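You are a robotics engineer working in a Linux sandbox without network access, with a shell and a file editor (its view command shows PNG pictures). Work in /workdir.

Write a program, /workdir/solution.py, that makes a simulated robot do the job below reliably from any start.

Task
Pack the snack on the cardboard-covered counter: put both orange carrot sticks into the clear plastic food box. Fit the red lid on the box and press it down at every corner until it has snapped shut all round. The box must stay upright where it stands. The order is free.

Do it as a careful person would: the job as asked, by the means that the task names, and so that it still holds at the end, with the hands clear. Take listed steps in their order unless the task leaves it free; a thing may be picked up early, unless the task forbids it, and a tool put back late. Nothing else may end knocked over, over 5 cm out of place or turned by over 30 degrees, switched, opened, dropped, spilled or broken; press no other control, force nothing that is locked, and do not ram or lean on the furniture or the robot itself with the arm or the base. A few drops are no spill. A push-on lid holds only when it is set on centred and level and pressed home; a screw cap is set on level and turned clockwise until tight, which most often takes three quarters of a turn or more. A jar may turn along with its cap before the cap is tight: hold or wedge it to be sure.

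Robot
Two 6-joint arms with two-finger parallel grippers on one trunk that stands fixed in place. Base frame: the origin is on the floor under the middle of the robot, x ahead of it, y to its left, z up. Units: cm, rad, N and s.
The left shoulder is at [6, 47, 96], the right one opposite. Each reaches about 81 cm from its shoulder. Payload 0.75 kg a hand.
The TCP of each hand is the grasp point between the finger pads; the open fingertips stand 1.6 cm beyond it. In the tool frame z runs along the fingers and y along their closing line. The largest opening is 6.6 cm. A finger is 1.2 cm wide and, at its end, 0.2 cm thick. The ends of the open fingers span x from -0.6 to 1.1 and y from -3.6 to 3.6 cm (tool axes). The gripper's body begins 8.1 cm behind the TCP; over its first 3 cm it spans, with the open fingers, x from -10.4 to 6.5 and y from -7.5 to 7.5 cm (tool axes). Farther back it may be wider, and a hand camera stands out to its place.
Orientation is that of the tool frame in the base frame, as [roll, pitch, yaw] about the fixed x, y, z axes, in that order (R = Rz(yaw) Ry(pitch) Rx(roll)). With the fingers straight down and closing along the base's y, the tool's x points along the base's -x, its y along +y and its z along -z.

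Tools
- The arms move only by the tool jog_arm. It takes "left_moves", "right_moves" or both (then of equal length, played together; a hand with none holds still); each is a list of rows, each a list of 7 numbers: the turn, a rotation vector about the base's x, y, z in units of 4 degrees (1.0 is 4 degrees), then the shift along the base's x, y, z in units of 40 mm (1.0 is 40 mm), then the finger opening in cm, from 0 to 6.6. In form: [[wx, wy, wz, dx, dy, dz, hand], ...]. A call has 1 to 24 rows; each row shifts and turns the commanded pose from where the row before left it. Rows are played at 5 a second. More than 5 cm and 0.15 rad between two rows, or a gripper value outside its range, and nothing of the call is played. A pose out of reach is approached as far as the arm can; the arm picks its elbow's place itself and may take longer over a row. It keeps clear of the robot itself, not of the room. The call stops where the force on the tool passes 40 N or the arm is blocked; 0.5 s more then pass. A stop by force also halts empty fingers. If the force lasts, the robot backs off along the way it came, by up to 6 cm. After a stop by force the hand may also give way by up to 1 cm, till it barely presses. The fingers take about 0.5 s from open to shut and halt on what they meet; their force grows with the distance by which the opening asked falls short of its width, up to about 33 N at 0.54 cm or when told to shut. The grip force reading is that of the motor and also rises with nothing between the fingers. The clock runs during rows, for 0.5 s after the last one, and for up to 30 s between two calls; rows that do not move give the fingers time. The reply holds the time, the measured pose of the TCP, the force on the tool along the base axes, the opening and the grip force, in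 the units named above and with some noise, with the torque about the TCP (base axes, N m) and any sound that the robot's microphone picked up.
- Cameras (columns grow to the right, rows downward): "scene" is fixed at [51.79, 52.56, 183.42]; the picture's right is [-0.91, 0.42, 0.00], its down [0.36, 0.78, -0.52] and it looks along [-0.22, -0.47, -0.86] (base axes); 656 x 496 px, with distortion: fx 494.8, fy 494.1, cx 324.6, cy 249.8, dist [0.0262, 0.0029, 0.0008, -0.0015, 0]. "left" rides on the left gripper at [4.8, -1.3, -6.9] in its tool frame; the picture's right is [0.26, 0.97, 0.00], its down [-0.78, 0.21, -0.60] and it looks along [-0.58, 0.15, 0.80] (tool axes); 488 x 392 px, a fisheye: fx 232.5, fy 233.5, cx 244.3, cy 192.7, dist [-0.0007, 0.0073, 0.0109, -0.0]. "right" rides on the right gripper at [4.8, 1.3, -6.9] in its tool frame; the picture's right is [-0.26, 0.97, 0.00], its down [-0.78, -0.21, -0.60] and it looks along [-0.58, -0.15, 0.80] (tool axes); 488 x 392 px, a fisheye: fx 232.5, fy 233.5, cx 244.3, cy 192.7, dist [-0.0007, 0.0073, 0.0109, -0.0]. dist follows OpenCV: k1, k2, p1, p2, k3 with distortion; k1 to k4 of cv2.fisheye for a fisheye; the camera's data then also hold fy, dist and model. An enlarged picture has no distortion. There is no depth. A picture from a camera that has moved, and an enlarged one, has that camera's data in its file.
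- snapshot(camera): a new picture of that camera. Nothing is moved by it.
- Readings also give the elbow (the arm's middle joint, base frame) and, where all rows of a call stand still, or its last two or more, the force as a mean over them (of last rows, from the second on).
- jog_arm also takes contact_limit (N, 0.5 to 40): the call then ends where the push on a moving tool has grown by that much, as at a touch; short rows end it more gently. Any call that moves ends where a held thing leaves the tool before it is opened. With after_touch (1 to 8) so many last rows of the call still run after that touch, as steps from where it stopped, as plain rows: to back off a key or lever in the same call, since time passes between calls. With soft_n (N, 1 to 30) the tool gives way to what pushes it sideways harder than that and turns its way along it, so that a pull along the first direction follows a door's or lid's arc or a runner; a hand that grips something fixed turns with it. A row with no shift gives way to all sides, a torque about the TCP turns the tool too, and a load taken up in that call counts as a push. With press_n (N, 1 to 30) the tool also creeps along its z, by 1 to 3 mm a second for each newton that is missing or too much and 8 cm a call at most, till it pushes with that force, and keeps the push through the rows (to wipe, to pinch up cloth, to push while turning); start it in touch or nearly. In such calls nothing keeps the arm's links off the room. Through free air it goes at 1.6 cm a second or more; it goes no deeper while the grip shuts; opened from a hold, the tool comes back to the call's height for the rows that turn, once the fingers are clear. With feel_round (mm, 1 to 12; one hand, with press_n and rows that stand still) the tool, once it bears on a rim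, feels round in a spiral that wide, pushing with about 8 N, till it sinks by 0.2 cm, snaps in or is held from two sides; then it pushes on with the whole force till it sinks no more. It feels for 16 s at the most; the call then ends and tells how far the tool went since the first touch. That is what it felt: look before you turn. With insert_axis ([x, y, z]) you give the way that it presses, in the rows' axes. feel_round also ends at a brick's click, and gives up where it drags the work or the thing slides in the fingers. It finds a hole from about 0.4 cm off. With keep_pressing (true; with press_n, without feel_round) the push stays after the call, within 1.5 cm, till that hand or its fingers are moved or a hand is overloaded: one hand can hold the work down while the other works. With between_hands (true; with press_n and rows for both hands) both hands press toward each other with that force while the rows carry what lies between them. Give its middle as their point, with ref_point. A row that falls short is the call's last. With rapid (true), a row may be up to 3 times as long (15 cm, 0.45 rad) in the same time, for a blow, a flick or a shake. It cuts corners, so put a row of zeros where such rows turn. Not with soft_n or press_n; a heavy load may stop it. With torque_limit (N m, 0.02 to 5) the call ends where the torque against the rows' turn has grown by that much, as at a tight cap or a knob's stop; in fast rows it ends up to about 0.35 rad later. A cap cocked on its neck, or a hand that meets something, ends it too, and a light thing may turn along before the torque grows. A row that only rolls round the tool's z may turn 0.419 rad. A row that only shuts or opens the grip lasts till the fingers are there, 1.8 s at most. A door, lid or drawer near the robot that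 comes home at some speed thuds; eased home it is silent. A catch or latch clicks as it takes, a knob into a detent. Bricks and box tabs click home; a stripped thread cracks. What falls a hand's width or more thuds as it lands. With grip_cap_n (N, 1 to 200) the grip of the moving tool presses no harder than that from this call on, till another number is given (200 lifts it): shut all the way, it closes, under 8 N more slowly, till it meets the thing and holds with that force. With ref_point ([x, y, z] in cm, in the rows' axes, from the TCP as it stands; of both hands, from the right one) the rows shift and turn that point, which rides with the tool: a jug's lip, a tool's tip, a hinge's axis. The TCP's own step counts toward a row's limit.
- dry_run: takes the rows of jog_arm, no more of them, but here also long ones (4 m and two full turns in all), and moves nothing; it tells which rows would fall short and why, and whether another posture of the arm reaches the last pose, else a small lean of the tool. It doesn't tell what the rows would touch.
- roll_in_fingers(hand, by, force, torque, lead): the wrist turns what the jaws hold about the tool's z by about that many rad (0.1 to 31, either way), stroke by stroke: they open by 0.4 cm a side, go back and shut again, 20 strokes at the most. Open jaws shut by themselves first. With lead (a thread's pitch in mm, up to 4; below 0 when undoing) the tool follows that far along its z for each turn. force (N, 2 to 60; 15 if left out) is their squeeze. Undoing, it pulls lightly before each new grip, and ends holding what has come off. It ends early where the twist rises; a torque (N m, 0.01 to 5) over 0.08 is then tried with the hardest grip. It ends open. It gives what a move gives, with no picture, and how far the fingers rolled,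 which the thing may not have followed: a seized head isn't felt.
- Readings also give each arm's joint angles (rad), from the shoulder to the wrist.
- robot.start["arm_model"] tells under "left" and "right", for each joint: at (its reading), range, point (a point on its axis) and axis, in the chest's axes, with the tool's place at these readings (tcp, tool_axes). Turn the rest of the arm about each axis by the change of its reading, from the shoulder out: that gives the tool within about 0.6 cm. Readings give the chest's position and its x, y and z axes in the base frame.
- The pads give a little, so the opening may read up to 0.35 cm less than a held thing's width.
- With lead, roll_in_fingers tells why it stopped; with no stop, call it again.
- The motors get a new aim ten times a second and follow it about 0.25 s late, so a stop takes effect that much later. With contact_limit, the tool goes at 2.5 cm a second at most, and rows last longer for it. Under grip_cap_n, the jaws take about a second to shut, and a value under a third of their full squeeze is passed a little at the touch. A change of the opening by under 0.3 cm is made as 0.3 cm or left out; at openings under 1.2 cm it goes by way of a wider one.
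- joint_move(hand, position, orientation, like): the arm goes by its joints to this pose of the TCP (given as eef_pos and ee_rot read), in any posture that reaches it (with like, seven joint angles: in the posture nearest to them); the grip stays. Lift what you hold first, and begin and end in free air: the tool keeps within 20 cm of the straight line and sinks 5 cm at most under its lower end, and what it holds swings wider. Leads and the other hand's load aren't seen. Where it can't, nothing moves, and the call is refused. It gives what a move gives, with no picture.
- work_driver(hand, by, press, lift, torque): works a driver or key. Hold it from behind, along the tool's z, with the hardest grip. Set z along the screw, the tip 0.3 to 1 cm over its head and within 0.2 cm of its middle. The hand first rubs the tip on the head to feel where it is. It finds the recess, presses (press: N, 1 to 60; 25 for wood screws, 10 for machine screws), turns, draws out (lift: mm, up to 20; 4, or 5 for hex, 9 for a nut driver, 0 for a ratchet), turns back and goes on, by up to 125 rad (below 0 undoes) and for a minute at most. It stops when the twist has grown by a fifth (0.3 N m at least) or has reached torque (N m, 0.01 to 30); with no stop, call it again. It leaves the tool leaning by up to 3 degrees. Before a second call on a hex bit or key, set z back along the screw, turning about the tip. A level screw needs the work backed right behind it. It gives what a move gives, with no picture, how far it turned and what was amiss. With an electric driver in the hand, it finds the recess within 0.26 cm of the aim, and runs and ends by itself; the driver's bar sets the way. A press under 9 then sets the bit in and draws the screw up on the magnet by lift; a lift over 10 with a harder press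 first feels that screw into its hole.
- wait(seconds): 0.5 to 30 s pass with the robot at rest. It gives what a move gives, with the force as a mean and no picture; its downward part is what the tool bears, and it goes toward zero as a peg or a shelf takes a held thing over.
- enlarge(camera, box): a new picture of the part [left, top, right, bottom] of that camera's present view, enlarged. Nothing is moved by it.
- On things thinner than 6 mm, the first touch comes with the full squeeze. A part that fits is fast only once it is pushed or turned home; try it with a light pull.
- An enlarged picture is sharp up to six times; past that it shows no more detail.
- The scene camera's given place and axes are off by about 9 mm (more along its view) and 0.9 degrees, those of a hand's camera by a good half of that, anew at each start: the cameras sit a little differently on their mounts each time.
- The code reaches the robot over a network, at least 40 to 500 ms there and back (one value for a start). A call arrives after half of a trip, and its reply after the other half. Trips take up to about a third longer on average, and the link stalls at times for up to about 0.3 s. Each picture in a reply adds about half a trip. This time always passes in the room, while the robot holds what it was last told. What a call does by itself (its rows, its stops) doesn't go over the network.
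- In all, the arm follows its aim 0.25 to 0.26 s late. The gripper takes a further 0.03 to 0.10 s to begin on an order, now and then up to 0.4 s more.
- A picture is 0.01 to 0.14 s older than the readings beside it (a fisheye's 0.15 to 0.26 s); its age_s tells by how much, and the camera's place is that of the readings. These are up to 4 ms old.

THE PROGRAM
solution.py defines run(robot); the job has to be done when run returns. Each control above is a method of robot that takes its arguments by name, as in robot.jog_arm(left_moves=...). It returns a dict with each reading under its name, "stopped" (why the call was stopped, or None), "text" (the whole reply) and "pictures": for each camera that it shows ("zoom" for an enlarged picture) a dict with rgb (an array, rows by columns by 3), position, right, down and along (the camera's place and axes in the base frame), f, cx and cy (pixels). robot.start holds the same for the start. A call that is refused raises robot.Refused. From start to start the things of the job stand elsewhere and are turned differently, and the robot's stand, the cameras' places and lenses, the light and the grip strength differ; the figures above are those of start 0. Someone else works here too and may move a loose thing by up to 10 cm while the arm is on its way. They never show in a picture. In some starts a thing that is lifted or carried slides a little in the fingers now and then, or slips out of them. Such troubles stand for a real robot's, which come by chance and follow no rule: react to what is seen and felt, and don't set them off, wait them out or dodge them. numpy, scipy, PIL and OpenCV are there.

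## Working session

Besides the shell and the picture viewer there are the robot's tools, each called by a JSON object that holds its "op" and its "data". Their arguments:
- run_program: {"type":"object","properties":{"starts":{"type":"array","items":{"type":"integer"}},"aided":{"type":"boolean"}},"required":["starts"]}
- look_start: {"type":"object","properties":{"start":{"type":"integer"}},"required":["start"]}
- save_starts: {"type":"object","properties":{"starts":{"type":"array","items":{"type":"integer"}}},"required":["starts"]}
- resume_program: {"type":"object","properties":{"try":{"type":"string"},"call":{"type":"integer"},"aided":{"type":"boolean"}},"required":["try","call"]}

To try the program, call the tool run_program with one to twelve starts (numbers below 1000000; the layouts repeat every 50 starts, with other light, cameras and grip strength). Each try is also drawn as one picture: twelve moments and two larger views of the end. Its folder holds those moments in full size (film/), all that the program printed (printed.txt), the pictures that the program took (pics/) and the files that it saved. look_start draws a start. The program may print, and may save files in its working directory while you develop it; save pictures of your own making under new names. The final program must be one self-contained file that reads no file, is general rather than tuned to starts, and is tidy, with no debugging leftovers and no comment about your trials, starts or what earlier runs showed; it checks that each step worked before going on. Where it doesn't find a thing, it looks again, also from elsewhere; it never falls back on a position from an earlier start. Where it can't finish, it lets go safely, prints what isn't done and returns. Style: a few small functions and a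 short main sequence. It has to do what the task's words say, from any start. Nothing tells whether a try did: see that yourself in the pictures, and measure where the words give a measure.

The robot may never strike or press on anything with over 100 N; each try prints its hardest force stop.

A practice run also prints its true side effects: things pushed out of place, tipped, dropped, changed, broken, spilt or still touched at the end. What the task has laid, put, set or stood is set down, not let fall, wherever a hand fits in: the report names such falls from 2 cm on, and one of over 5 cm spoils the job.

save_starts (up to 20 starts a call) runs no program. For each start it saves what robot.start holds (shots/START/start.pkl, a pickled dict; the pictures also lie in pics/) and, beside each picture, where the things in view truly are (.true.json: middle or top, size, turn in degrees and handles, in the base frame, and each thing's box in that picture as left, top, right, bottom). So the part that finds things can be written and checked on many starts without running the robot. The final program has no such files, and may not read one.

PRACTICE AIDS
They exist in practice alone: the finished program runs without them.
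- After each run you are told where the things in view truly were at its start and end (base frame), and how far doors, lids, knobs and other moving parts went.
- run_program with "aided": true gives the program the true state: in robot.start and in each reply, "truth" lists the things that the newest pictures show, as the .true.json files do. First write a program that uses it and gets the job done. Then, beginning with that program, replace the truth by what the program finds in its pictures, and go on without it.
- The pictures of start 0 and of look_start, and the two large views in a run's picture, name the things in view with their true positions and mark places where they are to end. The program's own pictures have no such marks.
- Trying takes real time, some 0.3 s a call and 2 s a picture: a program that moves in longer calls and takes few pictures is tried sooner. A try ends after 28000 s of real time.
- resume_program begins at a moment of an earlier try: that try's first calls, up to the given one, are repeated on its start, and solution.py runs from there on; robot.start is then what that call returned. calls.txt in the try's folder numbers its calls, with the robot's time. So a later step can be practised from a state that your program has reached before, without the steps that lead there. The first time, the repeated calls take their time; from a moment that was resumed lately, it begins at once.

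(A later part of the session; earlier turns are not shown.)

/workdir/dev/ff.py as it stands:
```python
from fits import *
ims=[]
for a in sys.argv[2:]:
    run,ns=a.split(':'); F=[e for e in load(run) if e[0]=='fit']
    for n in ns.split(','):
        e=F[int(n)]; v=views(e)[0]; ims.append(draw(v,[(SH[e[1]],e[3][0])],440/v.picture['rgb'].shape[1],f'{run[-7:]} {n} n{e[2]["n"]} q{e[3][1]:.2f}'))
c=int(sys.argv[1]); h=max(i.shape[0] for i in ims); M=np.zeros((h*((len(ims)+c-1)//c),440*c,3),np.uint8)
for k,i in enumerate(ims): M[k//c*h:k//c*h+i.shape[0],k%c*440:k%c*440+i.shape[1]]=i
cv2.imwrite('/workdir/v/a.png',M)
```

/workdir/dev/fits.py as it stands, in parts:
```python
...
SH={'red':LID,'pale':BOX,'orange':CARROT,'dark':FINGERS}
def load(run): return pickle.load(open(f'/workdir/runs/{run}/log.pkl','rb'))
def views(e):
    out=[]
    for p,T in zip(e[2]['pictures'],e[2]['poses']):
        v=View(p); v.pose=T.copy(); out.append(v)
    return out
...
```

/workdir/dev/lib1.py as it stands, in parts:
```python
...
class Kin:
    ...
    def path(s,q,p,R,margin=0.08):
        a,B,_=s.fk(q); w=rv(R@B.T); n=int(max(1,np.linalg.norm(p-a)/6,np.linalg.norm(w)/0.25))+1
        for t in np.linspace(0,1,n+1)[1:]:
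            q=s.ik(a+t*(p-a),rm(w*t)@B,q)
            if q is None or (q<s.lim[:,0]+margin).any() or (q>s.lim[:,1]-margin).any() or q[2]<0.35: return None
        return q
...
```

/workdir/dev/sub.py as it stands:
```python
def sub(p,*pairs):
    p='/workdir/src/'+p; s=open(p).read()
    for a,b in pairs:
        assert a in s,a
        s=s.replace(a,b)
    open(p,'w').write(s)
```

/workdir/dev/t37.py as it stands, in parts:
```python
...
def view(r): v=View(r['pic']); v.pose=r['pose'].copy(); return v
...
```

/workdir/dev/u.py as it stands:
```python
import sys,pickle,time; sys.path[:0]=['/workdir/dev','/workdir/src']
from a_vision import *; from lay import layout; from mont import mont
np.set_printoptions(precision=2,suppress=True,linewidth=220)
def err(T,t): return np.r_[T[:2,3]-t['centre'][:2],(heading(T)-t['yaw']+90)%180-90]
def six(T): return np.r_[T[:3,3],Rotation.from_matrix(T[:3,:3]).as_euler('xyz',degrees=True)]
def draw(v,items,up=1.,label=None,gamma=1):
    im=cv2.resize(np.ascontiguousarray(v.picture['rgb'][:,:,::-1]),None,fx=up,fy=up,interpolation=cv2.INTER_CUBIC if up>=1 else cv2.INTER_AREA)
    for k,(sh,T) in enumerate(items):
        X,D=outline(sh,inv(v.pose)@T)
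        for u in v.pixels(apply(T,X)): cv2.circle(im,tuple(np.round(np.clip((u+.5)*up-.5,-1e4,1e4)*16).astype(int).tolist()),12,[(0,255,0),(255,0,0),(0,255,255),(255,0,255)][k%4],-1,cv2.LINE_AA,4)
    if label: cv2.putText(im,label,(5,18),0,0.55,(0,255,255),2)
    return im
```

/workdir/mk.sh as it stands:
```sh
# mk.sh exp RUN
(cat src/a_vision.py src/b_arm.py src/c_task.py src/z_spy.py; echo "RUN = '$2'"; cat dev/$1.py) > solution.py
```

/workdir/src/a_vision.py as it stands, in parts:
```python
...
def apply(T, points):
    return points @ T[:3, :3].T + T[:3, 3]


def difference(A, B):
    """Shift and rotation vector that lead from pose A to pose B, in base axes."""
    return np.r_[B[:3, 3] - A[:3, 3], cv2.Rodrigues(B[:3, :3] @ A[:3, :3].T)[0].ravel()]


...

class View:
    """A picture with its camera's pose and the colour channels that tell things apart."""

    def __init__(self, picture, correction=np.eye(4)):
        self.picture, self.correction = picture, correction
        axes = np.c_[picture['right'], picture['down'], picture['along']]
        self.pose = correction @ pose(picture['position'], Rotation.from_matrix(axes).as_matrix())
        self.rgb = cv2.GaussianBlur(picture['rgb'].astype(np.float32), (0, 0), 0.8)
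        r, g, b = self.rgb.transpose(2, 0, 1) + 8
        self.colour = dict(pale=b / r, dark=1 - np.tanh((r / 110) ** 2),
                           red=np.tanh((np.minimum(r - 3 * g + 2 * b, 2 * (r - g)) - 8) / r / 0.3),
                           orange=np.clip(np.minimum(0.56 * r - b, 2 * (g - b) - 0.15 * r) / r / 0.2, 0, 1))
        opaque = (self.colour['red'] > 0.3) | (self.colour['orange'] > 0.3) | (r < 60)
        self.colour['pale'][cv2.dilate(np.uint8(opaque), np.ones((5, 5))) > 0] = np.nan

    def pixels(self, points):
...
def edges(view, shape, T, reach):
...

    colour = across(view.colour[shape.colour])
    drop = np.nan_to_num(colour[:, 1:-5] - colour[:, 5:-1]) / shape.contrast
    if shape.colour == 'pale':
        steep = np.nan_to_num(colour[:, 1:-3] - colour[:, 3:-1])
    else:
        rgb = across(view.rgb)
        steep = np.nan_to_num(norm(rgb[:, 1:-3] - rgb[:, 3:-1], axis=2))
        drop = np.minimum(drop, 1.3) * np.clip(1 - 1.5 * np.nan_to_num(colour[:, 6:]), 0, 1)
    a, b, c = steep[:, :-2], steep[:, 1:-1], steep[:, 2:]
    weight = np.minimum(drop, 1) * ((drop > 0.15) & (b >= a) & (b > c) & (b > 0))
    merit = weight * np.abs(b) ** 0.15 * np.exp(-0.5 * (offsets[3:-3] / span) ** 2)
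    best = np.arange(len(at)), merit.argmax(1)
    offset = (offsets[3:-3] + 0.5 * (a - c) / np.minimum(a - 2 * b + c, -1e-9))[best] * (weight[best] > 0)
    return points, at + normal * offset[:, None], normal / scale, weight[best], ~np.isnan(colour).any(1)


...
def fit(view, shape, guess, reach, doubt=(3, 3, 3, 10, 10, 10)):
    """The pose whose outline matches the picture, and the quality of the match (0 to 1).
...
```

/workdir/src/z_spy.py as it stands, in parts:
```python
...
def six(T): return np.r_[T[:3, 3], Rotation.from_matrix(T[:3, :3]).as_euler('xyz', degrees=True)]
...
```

View /workdir/v/a.png

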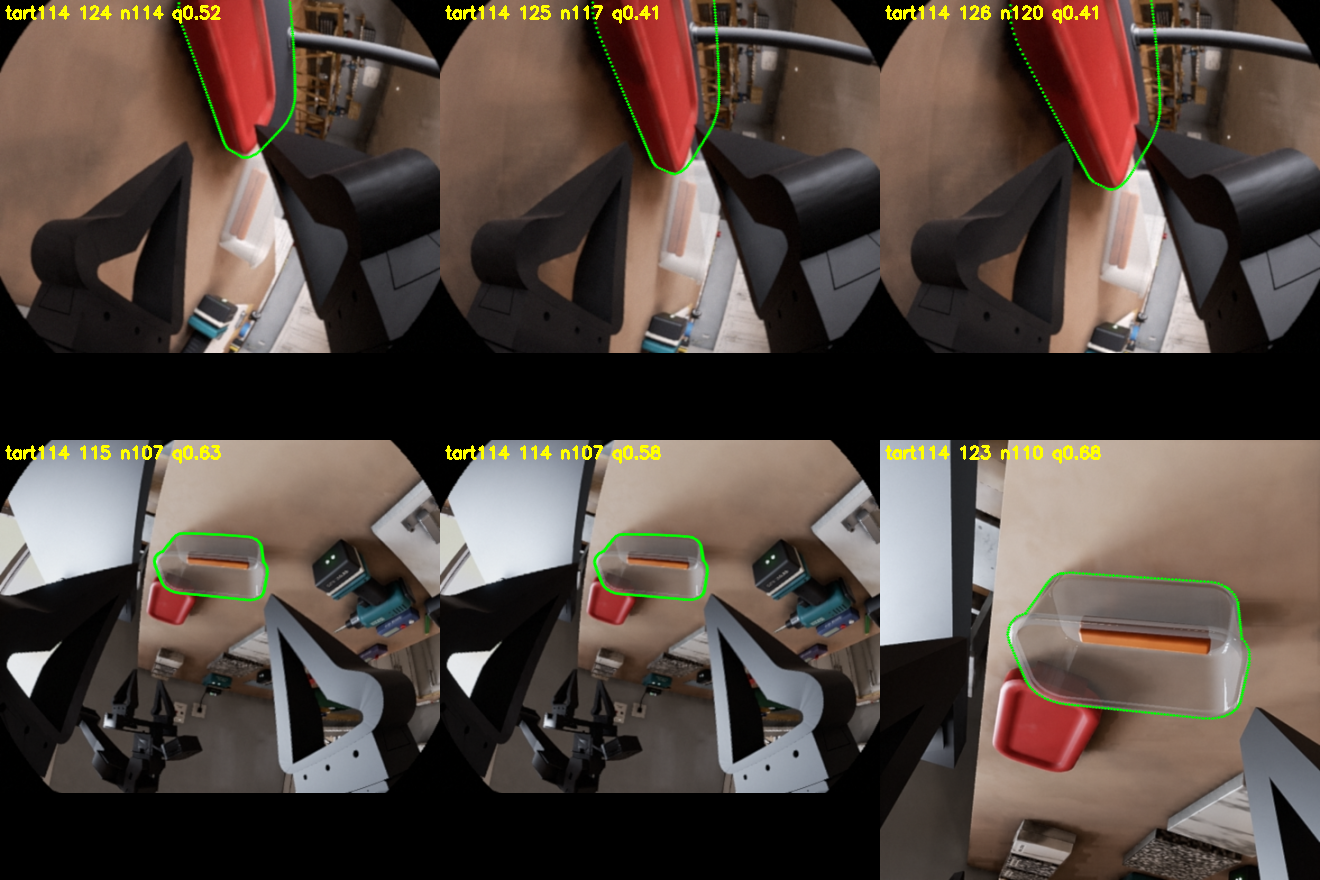

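```bash
cd /workdir; grep -v "stick plan" runs/042_start106/out.txt | cut -c1-200 | sed -n '/sticks seen 1.69/,$p' | head -75
```

```text
! sticks seen 1.69 2 316.6
find lid [ 32.07 -17.5   95.39   0.     0.    90.55] right 177 320.2
    sight box [ 42.02   6.54  96.69  -2.24   4.76 106.11] m 0.94
    sight box [ 42.06  10.4  106.01  -4.21   6.68  89.05] m 0.28
    sight box [47.81 18.85 99.49  2.87 -0.99 97.75] m 0.12
    sight lid [ 30.81 -17.22  94.16   1.2   -1.35  91.8 ] m 0.89
  found [ 31.21 -17.64  94.17   0.     0.    91.8 ] [(31.0, -17.0, 93.3, -90.0, 0)] skew [ 2.65  2.22 -0.05]
  lid plan 0 0 180 [180, 180] True
    sight box [ 41.1    7.35  97.98   0.51  -0.67 104.5 ] m 0.69
    sight box [ 43.44   1.24  91.26   6.28  21.26 105.72] m 0.21
  watch [ 41.27   6.16  97.16  -0.29  -4.28 -75.62] 0.71
  close lid [ 32.05 -15.9   95.51   1.55   0.57 -87.09] 0.87 [(31.0, -17.0, 93.3, -90.0, 0)]
  close lid [ 31.97 -16.13  95.37   1.36   0.31 -86.81] 0.83 [(31.0, -17.0, 93.3, -90.0, 0)]
  close lid [ 31.95 -16.16  95.32   1.3    0.27 -86.65] 0.82 [(31.0, -17.0, 93.3, -90.0, 0)]
  gripped 1.92 95.0 [(31.2, -17.0, 93.4, -90.0, 1)]
  see [  0.29   0.67   6.89 -10.16  10.47  -0.6 ] 0.91 true [-0.49 -0.28  5.9 ] -1 tilt 14 205
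  box [-0.03  0.01  0.   -0.02  0.01  0.15] 0.52
  goal [  0.6   0.8   4.6 -10.    5.    0. ]
  see [ 0.66  0.94  4.72 -9.09  6.85  0.51] 0.90 true [-0.92 -0.67  3.9 ] -1 tilt 11 210
  goal [  0.6   0.8   3.  -10.    5.    0. ]
  see [ 0.4   0.82  3.01 -8.96  9.63  2.72] 0.92 true [-0.69 -0.2   2.1 ] -1 tilt 12 215
  see [ 0.24  0.82  2.98 -9.88  9.79  4.21] 0.91 true [-0.54 -0.34  2.1 ] 0 tilt 13 220
  see [ 0.27  0.92  2.85 -7.17 10.17  6.36] 0.94 true [-0.49 -0.46  1.9 ] 1 tilt 11 225
  see [ 0.49  0.67  2.97 -6.07  9.27  6.2 ] 0.94 true [-0.64 -0.3   2.1 ] 1 tilt 10 230
  see [ 0.38  0.75  2.79 -4.05  9.41  6.62] 0.94 true [-0.34 -0.3   1.9 ] -1 tilt 9 235
  see [ 0.32  0.71  2.69 -3.23  9.91  5.59] 0.94 true [-0.39 -0.17  1.8 ] -2 tilt 8 240
! the lid has caught on the box 240 416.1
find lid [ 32.23 -15.94  95.07   0.     0.   105.32] right 253 444.8
    sight box [ 41.76   6.83  96.9   -0.56   1.74 114.08] m 0.86
    sight lid [ 31.14 -15.62  94.21   1.2   -2.14 107.23] m 0.94
  found [ 31.71 -16.16  94.23   0.     0.   107.23] [(31.3, -15.4, 93.3, -74.0, 0)] skew [ 2.31  1.66 -0.09]
  lid plan 0 0 180 [180, 180] True
    sight box [ 41.51   6.89  98.04   0.97   0.51 112.61] m 0.79
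    sight box [ 44.22  -0.67  89.78  -4.68  30.9  118.11] m 0.09
  watch [ 41.74   7.03  97.92   2.24   0.19 -67.61] 0.79
  close lid [ 32.26 -14.37  95.62   2.57  -0.36 -71.54] 0.84 [(31.3, -15.4, 93.3, -74.0, 0)]
  close lid [ 32.21 -14.52  95.34   2.24  -0.55 -71.19] 0.84 [(31.3, -15.4, 93.3, -74.0, 0)]
  close lid [ 32.12 -14.52  95.26   2.17  -0.6  -71.  ] 0.81 [(31.3, -15.4, 93.3, -74.0, 0)]
  gripped 1.92 94.93 [(31.6, -15.3, 93.4, -75.0, 2)]
  see [  0.77   0.13   4.01 -14.58   5.18  -1.15] 0.90 true [-0.59  0.14  4.1 ] -1 tilt 15 284
  box [ 0.03 -0.02 -0.    0.02  0.    0.11] 0.44
  goal [  0.6   0.8   4.6 -10.    5.    0. ]
  see [ 0.53  0.78  4.97 -9.89  5.35  0.19] 0.93 true [-0.37 -0.61  5.  ] 0 tilt 11 289
  goal [  0.6   0.8   3.  -10.    5.    0. ]
  see [  0.61   1.     3.17 -10.07   5.33  -0.13] 0.94 true [-0.35 -0.83  3.2 ] 0 tilt 11 294
  goal [ -0.1   0.8   3.  -10.    5.    0. ]
  see [ -0.1    0.78   2.82 -10.     4.99  -0.02] 0.94 true [-0.18 -0.68  2.9 ] 0 tilt 11 297
  goal [ -0.5   0.8   1.9 -10.    0.    0. ]
  see [ -0.51   0.85   1.62 -10.32  -0.13  -0.34] 0.94 true [-0.09 -0.72  1.6 ] -1 tilt 10 300
  goal [-0.45 -0.3   1.78 -9.5   0.    0.  ]
  see [-0.46 -0.37  1.73 -9.54 -0.42  0.5 ] 0.94 true [-0.08 -0.18  1.8 ] 0 tilt 9 303
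  see [-0.52 -0.73  0.83 -0.59 -0.9   0.67] 1.00 true [0.  0.  0.9] 1 tilt 0 306
    sight lid [ 40.38   6.86  98.59  -0.06   0.35 112.23] m 0.97
  close lid [ 40.74   6.55  99.32   0.75  -1.11 -66.01] 0.19 [(40.5, 7.4, 97.6, -66.0, 0)]
! the lid is no longer where it was 315 543.4
    sight lid [ 40.37   6.87  98.6   -0.02   0.2  112.22] m 0.96
  close lid [ 40.76   6.45  99.42   0.5   -0.53 -65.77] 0.20 [(40.5, 7.4, 97.6, -66.0, 0)]
! the lid is no longer where it was 326 561.8
    sight lid [ 40.35   6.85  98.61  -0.71   0.29 112.2 ] m 0.95
  close lid [ 40.65   6.72  99.38   1.64  -2.66 -66.07] 0.23 [(40.5, 7.4, 97.6, -66.0, 0)]
! the lid is no longer where it was 335 577.6
    sight lid [ 40.37   6.87  98.58  -0.46   0.33 112.15] m 0.96
  close lid [ 40.62   6.71  99.24   1.65  -1.77 -66.27] 0.23 [(40.5, 7.4, 97.6, -66.0, 0)]
! the lid is no longer where it was 345 594.6
    sight lid [ 40.36   6.85  98.59  -0.59   0.26 112.08] m 0.96
  close lid [ 40.72   6.46  99.35   0.9   -0.26 -65.85] 0.18 [(40.5, 7.4, 97.6, -66.0, 0)]
! the lid is no longer where it was 353 608.9
    sight lid [ 40.37   6.87  98.61  -0.07   0.17 112.19] m 0.97
  close lid [ 40.87   6.33  99.62   0.7   -0.99 -65.87] 0.18 [(40.5, 7.4, 97.6, -66.0, 0)]
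! the lid is no longer where it was 361 623.3
    sight lid [ 40.36   6.85  98.59  -0.24   0.3  112.23] m 0.96
  close lid [ 40.6    6.79  99.25   1.    -1.98 -65.99] 0.23 [(40.5, 7.4, 97.6, -66.0, 0)]
! the lid is no longer where it was 369 638.0
! Not done: the carrot sticks are in the box, but the lid is not shut.
! end 370 642.1
```

```bash
cd /workdir/dev; python3 fits.py 042_start106 > /tmp/f; awk '($3==315||$3==326||$3==369||$3==183||$3==186||($3>=188&&$3<=191)) && ($NF!=1.2)' /tmp/f; grep " 0.8$" /tmp/f | grep pale; awk '$3>=311&&$3<=315' /tmp/f | tail -3
```

```text
184 pale 189 [ 41.27   6.16  97.16  -0.29  -4.28 -75.62] 0.71 0.8
253 red 315 [ 40.74   6.55  99.32   0.75  -1.11 -66.01] 0.19 3
262 red 326 [ 40.76   6.45  99.42   0.5   -0.53 -65.77] 0.20 3
307 red 369 [ 40.6    6.79  99.25   1.    -1.98 -65.99] 0.23 3
184 pale 189 [ 41.27   6.16  97.16  -0.29  -4.28 -75.62] 0.71 0.8
233 pale 265 [ 41.74   7.03  97.92   2.24   0.19 -67.61] 0.79 0.8
253 red 315 [ 40.74   6.55  99.32   0.75  -1.11 -66.01] 0.19 3
```

```bash
cd /workdir/dev; python3 ff.py 3 042_start106:253,262,307,184,233,189
```

```text
(no output)
```

View /workdir/v/a.png

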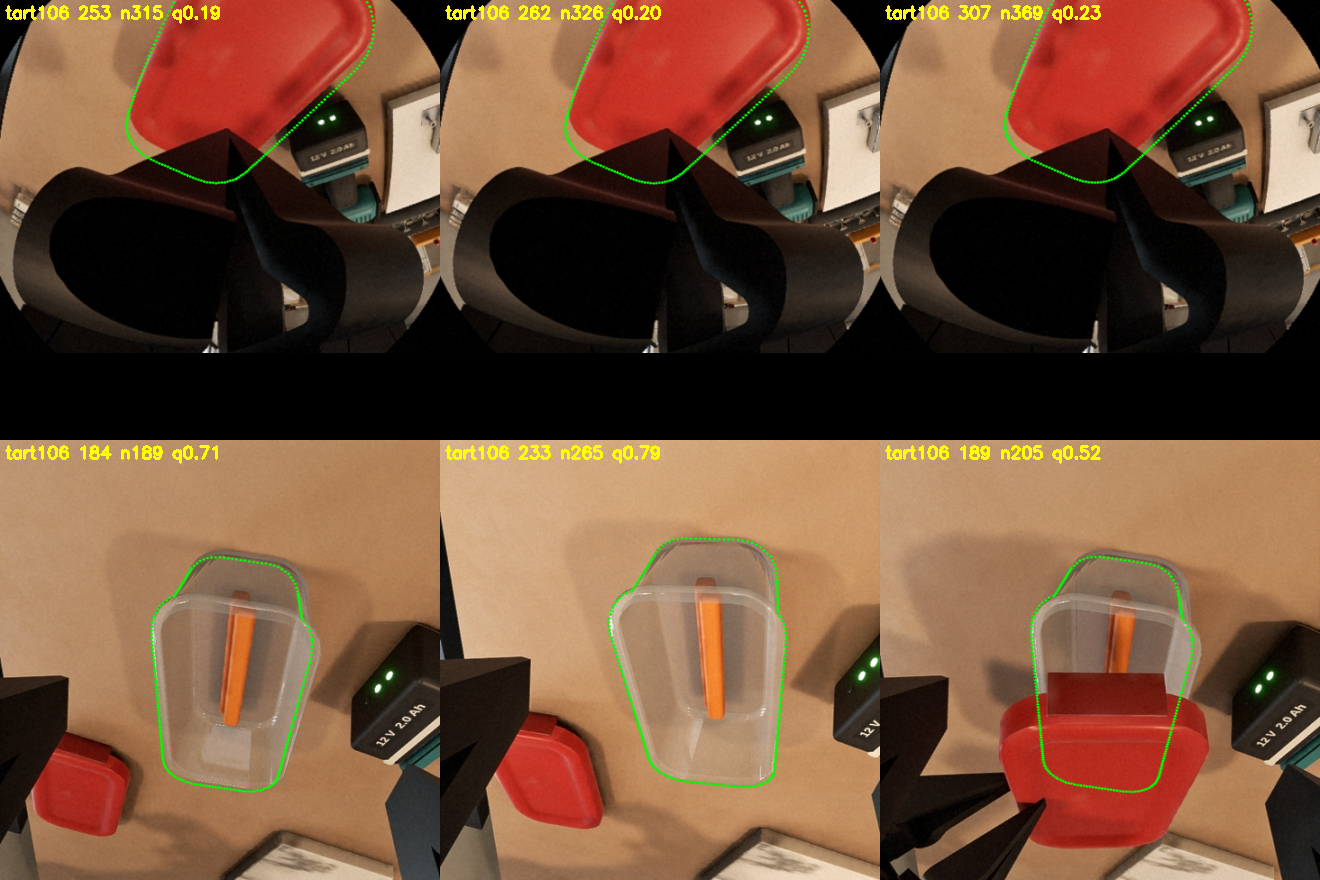

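```bash
cd /workdir; for s in 104 108 110 112 116 119 124; do echo == $s; grep -E "lid plan|watch|  see|  box|goal \[-?0.45|rubbed" runs/042_start$s/out.txt | cut -c1-110 | awk '/lid plan|watch|  box/{print} /goal/{p=1; print prev} p&&!/goal/{print} {prev=$0}' | head -9; done
```

```text
== 104
  lid plan 0 0 180 [180, 180] True
  watch [ 41.49   0.58  97.48   0.35   0.35 -30.14] 0.95
  box [-0.02  0.04  0.    0.03 -0.03  0.08] 0.73
== 108
  lid plan -20 0 180 [0, 0] True
  watch [36.99  2.03 97.18  0.31  0.18 40.55] 0.89
  box [-0.   -0.01 -0.    0.02 -0.   -0.07] 0.80
== 110
  lid plan 0 0 180 [180, 180] True
  watch [ 40.65  -3.42  97.83   0.56  -0.42 -88.57] 0.89
  box [-0.    0.03  0.   -0.   -0.02  0.15] 0.68
  see [ -0.37   0.83   1.65 -10.22  -0.55  -0.13] 0.88 true [-0.09  0.5   1.7 ] -1 tilt 10 161
  see [-0.38 -0.42  1.71 -9.6   0.09 -0.21] 0.87 true [0.  0.2 1.7] -1 tilt 9 164
  see [-0.29 -0.47  1.25 -6.56  1.4  -0.11] 0.91 true [0.  0.2 1.3] -1 tilt 7 167
  see [-0.47 -0.96  0.88 -0.52  0.32  0.18] 0.81 true [-0.1 -0.1  0.9] 0 tilt 0 181
! rubbed [-0.47 -0.96  0.88 -0.52  0.32  0.18] true [-0.1 -0.1  0.9] 0 tilt 0 [(39.5, -3.3, 94.5, -89.0, 0)]
== 112
  lid plan -20 0 0 [0, 0] True
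  lid plan -20 0 0 [0, 0] True
  lid plan -20 0 0 [0, 0] True
  watch [35.28  4.84 97.02  0.49  0.12 27.64] 0.73
  box [ 0.03  0.02 -0.   -0.02 -0.   -0.17] 0.71
== 116
  lid plan -20 0 0 [0, 0] True
  watch [31.49 -6.64 96.82  0.35  0.14  8.97] 0.81
  box [ 0.04 -0.02 -0.    0.   -0.    0.  ] 0.68
== 119
  lid plan -20 0 0 [0, 0] True
  watch [ 39.49   2.76 100.    -8.57  -0.48  14.81] 0.81
  box [ 0.04  0.02 -0.   -0.02 -0.   -0.13] 0.65
== 124
  lid plan 10 0 180 [180, 180] True
  watch [ 33.83   7.88  96.85   0.54  -0.09 -31.82] 0.94
  box [ 0.01 -0.01  0.    0.03 -0.02  0.05] 0.79
  see [-0.45  0.7   1.97 -8.68 -1.52 -0.14] 0.92 true [-0.01  0.58  1.6 ] 0 tilt 9 139
  see [-0.34 -0.41  2.01 -8.81 -1.27 -0.92] 0.92 true [0.05 0.28 1.7 ] 2 tilt 9 142
  see [-0.4  -0.81  1.51 -2.58 -2.68 -2.2 ] 0.98 true [0.  0.  1.2] 0 tilt 4 145
  see [-0.04 -1.23  1.17  0.3   0.11 -2.78] 0.95 true [0.08 0.06 0.9 ] 0 tilt 0 158
! rubbed [-0.04 -1.23  1.17  0.3   0.11 -2.78] true [0.08 0.06 0.9 ] 0 tilt 0 [(32.8, 6.4, 94.5, -34.0, 0)]
```

```bash
cd /workdir; for s in 104 108 112 116 119; do echo == $s; grep -E "  see|goal" runs/042_start$s/out.txt | cut -c1-110 | tac | awk '/goal/{n++} n<2{print}' | tac | grep -v goal| head -4; done
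```

```text
== 104
  see [ 0.64  0.83  1.81 -9.66 -0.11 -0.39] 0.87 true [-0.1  -0.63  1.5 ] 0 tilt 10 156
  see [ 0.55 -0.36  1.84 -9.34  0.18 -0.34] 0.86 true [ 0.05 -0.09  1.6 ] 0 tilt 9 159
  see [ 0.44 -0.55  1.46 -2.89 -3.21 -0.38] 0.93 true [ 0.14 -0.03  1.2 ] 1 tilt 4 162
  see [ 0.74 -0.96  1.13 -0.1  -0.37 -0.61] 0.90 true [-0.14  0.04  0.9 ] -1 tilt 0 175
== 108
  see [ 0.5   0.84  2.   -9.75  0.16 -0.13] 0.94 true [-0.04 -0.78  1.9 ] 0 tilt 10 138
  see [ 0.45 -0.27  2.03 -9.26 -0.07  0.1 ] 0.94 true [ 0.07 -0.35  1.8 ] -2 tilt 10 141
  see [ 0.33 -0.43  1.47 -8.49 -0.01  0.62] 0.97 true [ 0.   -0.28  1.4 ] -1 tilt 9 144
  see [ 0.33 -0.96  0.93  0.29 -0.05  1.59] 0.98 true [-0.   0.   0.9] 0 tilt 0 158
== 112
  see [ 0.5   0.78  1.79 -9.87 -0.09  0.15] 0.93 true [0.04 0.54 1.5 ] 1 tilt 10 158
  see [ 0.34 -0.34  1.74 -9.6   0.02  0.1 ] 0.93 true [-0.05  0.13  1.5 ] 1 tilt 10 161
  see [ 0.39 -0.66  1.13  0.17  0.19 -0.71] 0.96 true [-0.04 -0.09  0.9 ] 0 tilt 0 164
== 116
  see [ 0.45  0.87  2.   -9.68 -0.15  0.18] 0.96 true [-0.08 -0.8   1.9 ] 1 tilt 10 153
  see [ 0.58 -0.25  1.81 -9.61 -0.46 -0.12] 0.95 true [ 0.05 -0.22  1.7 ] 0 tilt 10 156
  see [ 0.5  -0.17  1.47 -8.64  0.57  0.  ] 0.98 true [ 0.02 -0.32  1.4 ] 0 tilt 9 159
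  see [ 0.35 -0.71  1.47 -8.55  0.65  0.43] 0.94 true [ 0.05 -0.22  1.4 ] 0 tilt 9 171
== 119
  see [  0.64   0.78   1.89 -10.2   -0.07   0.17] 0.96 true [0.02 0.51 1.6 ] 0 tilt 11 139
  see [ 0.4  -0.25  1.76 -9.32  0.05 -0.11] 0.94 true [-0.07  0.12  1.4 ] 1 tilt 10 142
  see [ 0.48 -0.66  1.1   0.08  0.07 -0.45] 0.98 true [0.  0.  0.9] 0 tilt 0 145
```

```bash
cd /workdir; cat > /tmp/e.py <<'E'
import sys; sys.path.insert(0,'dev')
from sub import sub
sub('a_vision.py',
('''        r, g, b = self.rgb.transpose(2, 0, 1) + 8
''','''        r, g, b = balanced(*self.rgb.transpose(2, 0, 1) + 8)
'''),
('''class View:
''','''def balanced(r, g, b):
    """The channels of a picture without the colour cast that shows on the cardboard."""
    cardboard = (r > 80) & (b > 0.5 * r) & (b < 0.88 * r) & (np.abs(2 * g - r - b) < 0.14 * r)
    return r, *(c * usual / np.percentile(np.append((c / r)[cardboard], usual), 40) for c, usual in ((g, 0.84), (b, 0.7)))


class View:
'''),
('''        drop = np.minimum(drop, 1.3) * np.clip(1 - 1.5 * np.nan_to_num(colour[:, 6:]), 0, 1)
''','''        inside, beyond = np.nan_to_num(colour[:, :-6]), np.nan_to_num(colour[:, 6:])
        drop = np.minimum(drop, 1.3) * np.clip(0.4 + 3 * inside, 0, 1) * np.clip(1 - 1.5 * beyond, 0, 1)
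'''))
E
cp src/a_vision.py dev/a_old.py; python3 /tmp/e.py
cat > dev/t68.py <<'E'
from fits import *
import glob,os
from multiprocessing import Pool
cv2.setNumThreads(1)
def job(run):
    L=load(run); out=[]; cache={}
    F=[e for e in L if e[0]=='fit']
    for i,e in enumerate(F):
        k=e[2]
        if e[1]=='dark': continue
        if k['reach']==1.2 and tuple(k['doubt'])==(2,2,2,6,6,6): continue
        v=views(e)[0]
        T,q=fit(v,SH[e[1]],k['guess'],k['reach'],k['doubt'])
        out.append((run,i,e[1],k['reach'],k['pictures'][0].get('model'),e[3][1],q,difference(e[3][0],T)))
    return out
if __name__=='__main__':
    runs=[os.path.basename(d) for a in sys.argv[1:] for d in sorted(glob.glob('../runs/%s*'%a))]
    R=sum(Pool(2).map(job,runs,1),[])
    pickle.dump(R,open('/tmp/t68.pkl','wb'))
    keys=sorted({(r[2],r[3],str(r[4])) for r in R})
    for k in keys:
        S=[r for r in R if (r[2],r[3],str(r[4]))==k]; a=np.array([r[5] for r in S]); b=np.array([r[6] for r in S]); d=np.array([norm(r[7][:3]) for r in S])
        print(k,len(S),'old',np.percentile(a,[0,10,50]),'new',np.percentile(b,[0,10,50]),'move',np.percentile(d,[50,90,100]))
    for r in R:
        if norm(r[7][:3])>0.45 or r[6]<r[5]-0.15: print(r[0],r[1],r[2],r[3],'%.2f %.2f'%(r[5],r[6]),r[7][:3],np.degrees(r[7][3:]).round(1))
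E
cd dev; export OMP_NUM_THREADS=1 OPENBLAS_NUM_THREADS=1; time python3 t68.py 042 029 037
```

```text
('orange', 0.6, 'fisheye') 41 old [0.   0.53 0.72] new [0.   0.57 0.81] move [0.01 0.11 0.63]
('orange', 2, 'fisheye') 35 old [0.52 0.79 0.91] new [0.57 0.77 0.92] move [0.01 0.03 0.11]
('orange', 3, 'fisheye') 48 old [0.29 0.3  0.69] new [0.5  0.59 0.89] move [0.07 2.37 2.59]
('pale', 0.6, 'None') 27 old [0.44 0.62 0.73] new [0.55 0.64 0.74] move [0.   0.01 0.01]
('pale', 0.75, 'fisheye') 35 old [0.33 0.55 0.67] new [0.34 0.55 0.67] move [0.   0.   0.07]
('pale', 0.8, 'None') 41 old [0.68 0.74 0.88] new [0.7  0.78 0.88] move [0.   0.04 1.23]
('red', 0.6, 'fisheye') 82 old [0.39 0.68 0.83] new [0.38 0.67 0.82] move [0.   0.01 0.16]
('red', 0.8, 'None') 144 old [0.82 0.86 0.92] new [0.78 0.84 0.9 ] move [0.   0.01 0.14]
('red', 1.2, 'None') 38 old [0.81 0.9  0.96] new [0.76 0.9  0.95] move [0.   0.01 0.09]
('red', 2.5, 'None') 27 old [0.57 0.84 0.9 ] new [0.69 0.84 0.89] move [0.   0.01 0.36]
('red', 3, 'fisheye') 136 old [0.18 0.58 0.77] new [0.16 0.63 0.77] move [0.   0.07 2.54]
042_start106 36 orange 3 0.68 0.75 [-0.03 -0.49 -0.48] [ 0.5 -0.  -0.3]
042_start106 92 orange 3 0.69 0.76 [-0.11 -0.98  0.25] [-0.2  0.  -0. ]
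042_start106 108 orange 3 0.71 0.73 [-0.12 -1.08  0.3 ] [-0.2  0.  -0.2]
042_start106 109 orange 0.6 0.65 0.72 [ 0.05  0.62 -0.12] [ 0.1 -0.   0.4]
042_start106 184 pale 0.8 0.71 0.96 [0.08 0.92 0.82] [ 3.3 -0.3 -0. ]
042_start106 271 red 3 0.23 0.60 [-0.33  0.38 -0.8 ] [ 1.6  0.7 -1.4]
042_start106 280 red 3 0.23 0.60 [-0.31  0.46 -0.7 ] [ 0.4  0.4 -1.4]
042_start112 58 orange 3 0.75 0.71 [-1.51 -0.54  0.47] [ 0.3 -0.4  0.4]
042_start112 214 red 3 0.60 0.77 [-0.22 -0.31 -0.83] [ 4.6 -6.   1.4]
042_start114 124 red 3 0.52 0.75 [-0.87  0.42 -1.52] [  0.  -15.   -0.5]
042_start114 164 red 3 0.51 0.76 [-1.    0.37 -1.64] [ -0.1 -14.7  -0.3]
042_start114 204 red 3 0.52 0.77 [-1.07  1.27 -1.77] [ -0.2 -15.9   0. ]
042_start114 279 red 3 0.51 0.75 [-0.9   0.41 -1.53] [ -0.  -14.3  -0.6]
042_start114 318 red 3 0.56 0.78 [-0.62  0.38 -1.36] [  0.  -17.6  -0.4]
042_start119 27 orange 3 0.86 0.94 [ 0.27  0.1  -0.36] [0.4 0.2 0. ]
042_start122 42 orange 3 0.30 0.99 [-0.36  2.16 -0.06] [-0.2  0.2  4.5]
042_start122 67 orange 3 0.30 0.92 [-0.4   2.53 -0.39] [-0.1  0.5  2.2]
042_start122 92 orange 3 0.30 0.95 [-0.38  2.47 -0.07] [0.  0.1 2.6]
042_start122 117 orange 3 0.31 0.94 [-0.23  2.44 -0.28] [-0.1  0.3  2.6]
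042_start122 142 orange 3 0.29 1.00 [-0.35  2.32 -0.11] [-0.2  0.3  3.1]
042_start122 167 orange 3 0.29 0.93 [-0.3   2.48 -0.23] [-0.1  0.2  2. ]
042_start122 192 orange 3 0.29 0.91 [-0.2   2.42 -0.16] [-0.   0.2  2.5]
029_start60 143 red 3 0.56 0.58 [-1.37 -1.08  1.61] [ 2.1 -3.1  1.6]
029_start62 30 orange 3 0.82 0.79 [-0.54 -0.23  0.15] [-0.1 -0.1 -0.3]
029_start65 192 red 3 0.62 0.43 [ 1.74 -1.09 -1.49] [-0.   1.9 -0.3]
real	0m32.837s
user	1m2.321s
sys	0m1.529s
```

```bash
cd /workdir/dev; cat > t69.py <<'E'
from fits import *
ims=[]
for a in sys.argv[1:]:
    run,n=a.split(':'); e=[e for e in load(run) if e[0]=='fit'][int(n)]; v=views(e)[0]; k=e[2]; sh=SH[e[1]]
    T,q=fit(v,sh,k['guess'],k['reach'],k['doubt']); print(a,six(k['guess']),six(T),q,k['doubt'])
    ims.append(draw(v,[(sh,T),(sh,k['guess'])],440/v.rgb.shape[1],a[-12:]+' %.2f'%q))
    c=np.nan_to_num(v.colour[sh.colour]); ims.append(cv2.resize(np.uint8(np.clip(np.dstack([-c,0*c,c])*255+60,0,255)),ims[-1].shape[1::-1]))
c=3 if len(ims)%3==0 else 2; ims=ims[::2]+ims[1::2]; c=len(ims)//2
cv2.imwrite('/workdir/v/a.png',np.vstack([np.hstack(ims[:c]),np.hstack(ims[c:])]))
E
python3 t69.py 042_start106:253 029_start60:143 029_start65:192; python3 - <<'E'
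import pickle,numpy as np
R=pickle.load(open('/tmp/t68.pkl','rb'))
for r in R:
    if r[6]<0.56: print(r[0],r[1],r[2],r[3],'%.2f %.2f'%(r[5],r[6]))
E
```

```text
042_start106:253 [ 40.38   6.86  98.59   0.06  -0.35 -67.77] [ 40.68   6.6   99.19   0.53  -0.91 -66.47] 0.19863103727125536 (1, 1, 1, 3, 3, 3)
029_start60:143 [ 39.04  -4.11  98.1   -2.35  -1.28 -86.53] [ 40.13  -3.33  97.32  -3.16  -1.82 -87.11] 0.5777483045827793 (1, 1, 1, 3, 3, 3)
029_start65:192 [ 41.75   2.58  98.3   -0.16  -0.48 -90.45] [ 42.79   1.17  96.55  -1.33  -0.21 -90.45] 0.4320329383357744 (1, 1, 1, 3, 3, 3)
042_start106 189 pale 0.6 0.52 0.55
042_start106 253 red 3 0.19 0.20
042_start106 262 red 3 0.20 0.18
042_start106 289 red 3 0.18 0.19
042_start106 298 red 3 0.18 0.16
042_start106 307 red 3 0.23 0.20
042_start110 76 orange 3 0.46 0.50
042_start110 77 orange 0.6 0.47 0.51
042_start114 125 red 0.6 0.41 0.38
042_start114 126 red 0.6 0.41 0.40
042_start114 165 red 0.6 0.41 0.39
042_start114 166 red 0.6 0.39 0.38
042_start114 205 red 0.6 0.41 0.39
042_start114 280 red 0.6 0.40 0.38
042_start116 91 pale 0.75 0.44 0.44
042_start119 72 pale 0.75 0.38 0.38
042_start122 230 pale 0.75 0.33 0.34
029_start53 41 orange 0.6 0.56 0.52
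029_start65 53 pale 0.75 0.54 0.54
029_start65 83 pale 0.75 0.56 0.56
029_start65 192 red 3 0.62 0.43
029_start67 41 orange 0.6 0.00 0.00
```

View /workdir/v/a.png

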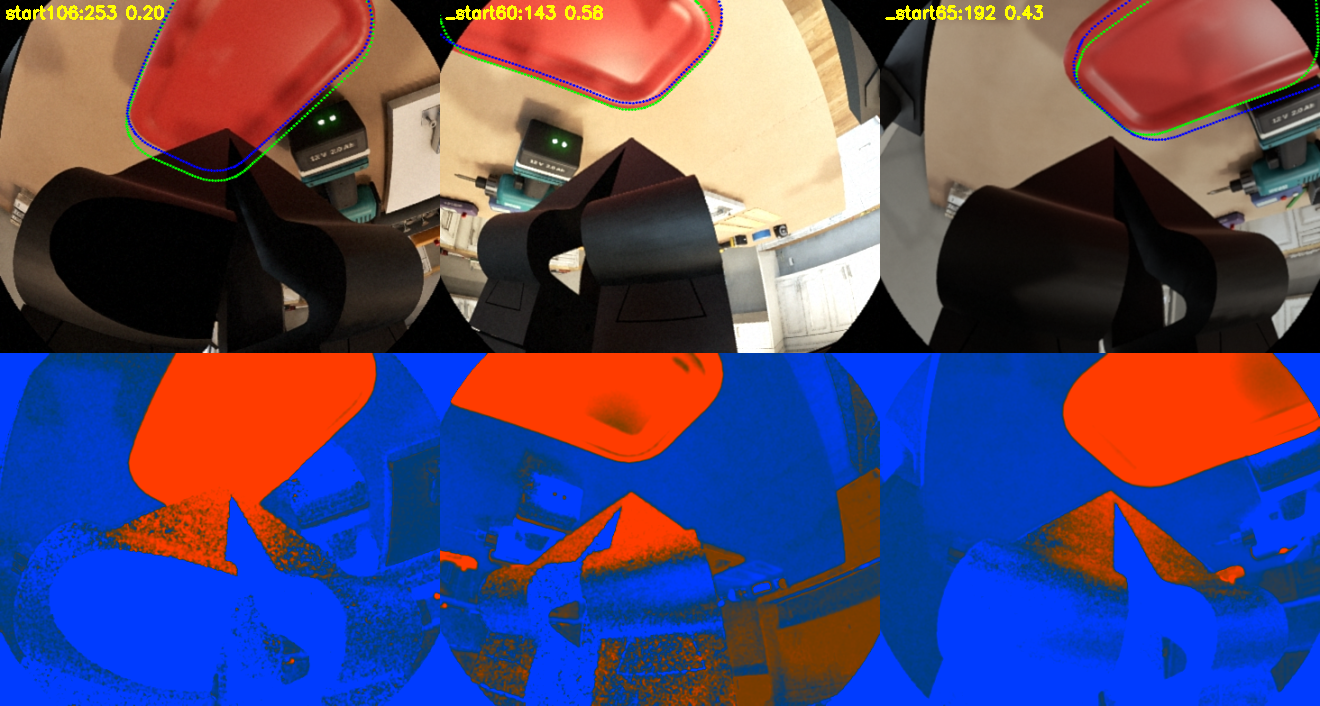

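```bash
cd /workdir/dev; cat > t70.py <<'E'
from fits import *
e=[e for e in load('042_start106') if e[0]=='fit'][253]; v=views(e)[0]
im=v.picture['rgb'][:220,120:440,::-1]; c=np.uint8(np.clip(v.colour['red'][:220,120:440]*127+127,0,255))
cv2.imwrite('/workdir/v/a.png',np.hstack([cv2.resize(np.ascontiguousarray(im),None,fx=2,fy=2),cv2.resize(np.dstack([c]*3),None,fx=2,fy=2)]))
for x in range(345,385,2): print(x,v.rgb[100,x].round(),'%.2f'%v.colour['red'][100,x])
E
python3 t70.py
```

```text
345 [184.  70.  53.] 0.89
347 [189.  75.  57.] 0.88
349 [184.  67.  50.] 0.89
351 [181.  59.  44.] 0.93
353 [177.  50.  37.] 0.94
355 [169.  49.  37.] 0.95
357 [150.  55.  44.] 0.92
359 [106.  48.  34.] 0.70
361 [66. 34. 17.] -0.33
363 [59. 35. 17.] -0.78
365 [60. 38. 20.] -0.79
367 [63. 38. 20.] -0.70
369 [68. 44. 25.] -0.69
371 [73. 46. 25.] -0.73
373 [94. 61. 38.] -0.50
375 [116.  77.  49.] -0.50
377 [126.  84.  52.] -0.56
379 [131.  88.  55.] -0.54
381 [137.  93.  58.] -0.56
383 [140.  95.  59.] -0.60
```

View /workdir/v/a.png

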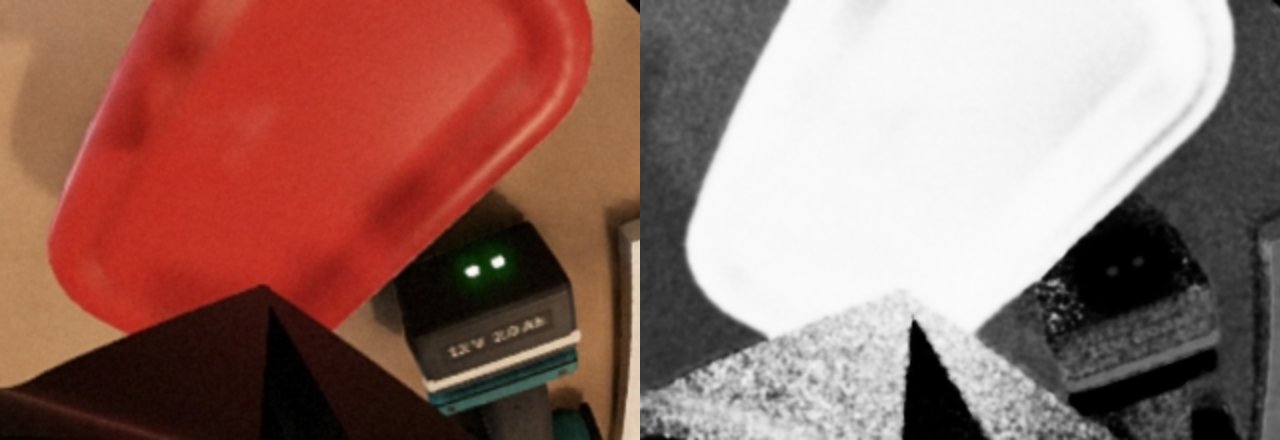

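```bash
cd /workdir/dev; cat > t71.py <<'E'
from fits import *
import a_vision as A
run,n=sys.argv[1].split(':'); e=[e for e in load(run) if e[0]=='fit'][int(n)]; v=views(e)[0]; k=e[2]; sh=SH[e[1]]
ims=[]; _e=A.edges
def ed(view,shape,T,reach):
    out=_e(view,shape,T,reach); P,at,nm,w,iv=out; u=view.pixels(apply(T,P))
    im=np.ascontiguousarray(view.picture['rgb'][:260,:,::-1]).copy()
    for a,b,ww in zip(u,at,w):
        cv2.circle(im,tuple(np.clip(a,-999,999).astype(int).tolist()),1,(0,255,0),-1)
        if ww>.1: cv2.line(im,tuple(np.clip(a,-999,999).astype(int).tolist()),tuple(np.clip(b,-999,999).astype(int).tolist()),(255,255,0),1)
    cv2.putText(im,'%.2f'%reach,(5,18),0,.6,(0,255,255),2); ims.append(im); print('%.2f'%reach,six(T),(w>.1).sum(),iv.sum(),len(w)); return out
A.edges=ed
fit(v,sh,k['guess'],k['reach'],k['doubt'])
ims=[ims[i] for i in (0,1,3,5,6,7,8,9,11)]
cv2.imwrite('/workdir/v/a.png',np.vstack([np.hstack(ims[i:i+3]) for i in (0,3,6)]))
E
python3 t71.py 042_start106:253
```

```text
3.00 [ 40.38   6.86  98.59   0.06  -0.35 -67.77] 141 134 195
3.00 [ 38.71   5.03 100.16  49.69   3.57 -70.15] 149 140 206
3.00 [ 38.57   5.26 100.11  50.76   0.58 -65.38] 141 136 205
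2.01 [ 38.54   5.61 100.04  49.    -1.09 -64.4 ] 137 137 205
1.34 [ 38.54   5.55  99.98  49.17  -0.98 -65.38] 139 139 205
0.90 [ 38.59   5.65  99.88  47.58  -1.35 -65.45] 131 140 205
0.60 [ 38.62   5.72  99.81  46.86  -2.47 -66.37] 122 144 205
0.40 [ 38.65   5.75  99.75  46.21  -2.91 -66.92] 113 145 205
0.27 [ 38.72   5.82  99.69  44.86  -3.72 -67.06] 99 145 205
0.18 [ 38.98   6.07  99.47  39.31  -5.4  -67.  ] 79 146 205
0.12 [ 40.7    6.02  99.38   6.46   1.85 -66.19] 32 148 196
0.12 [ 40.68   6.6   99.19   0.53  -0.91 -66.47] 40 146 195
```

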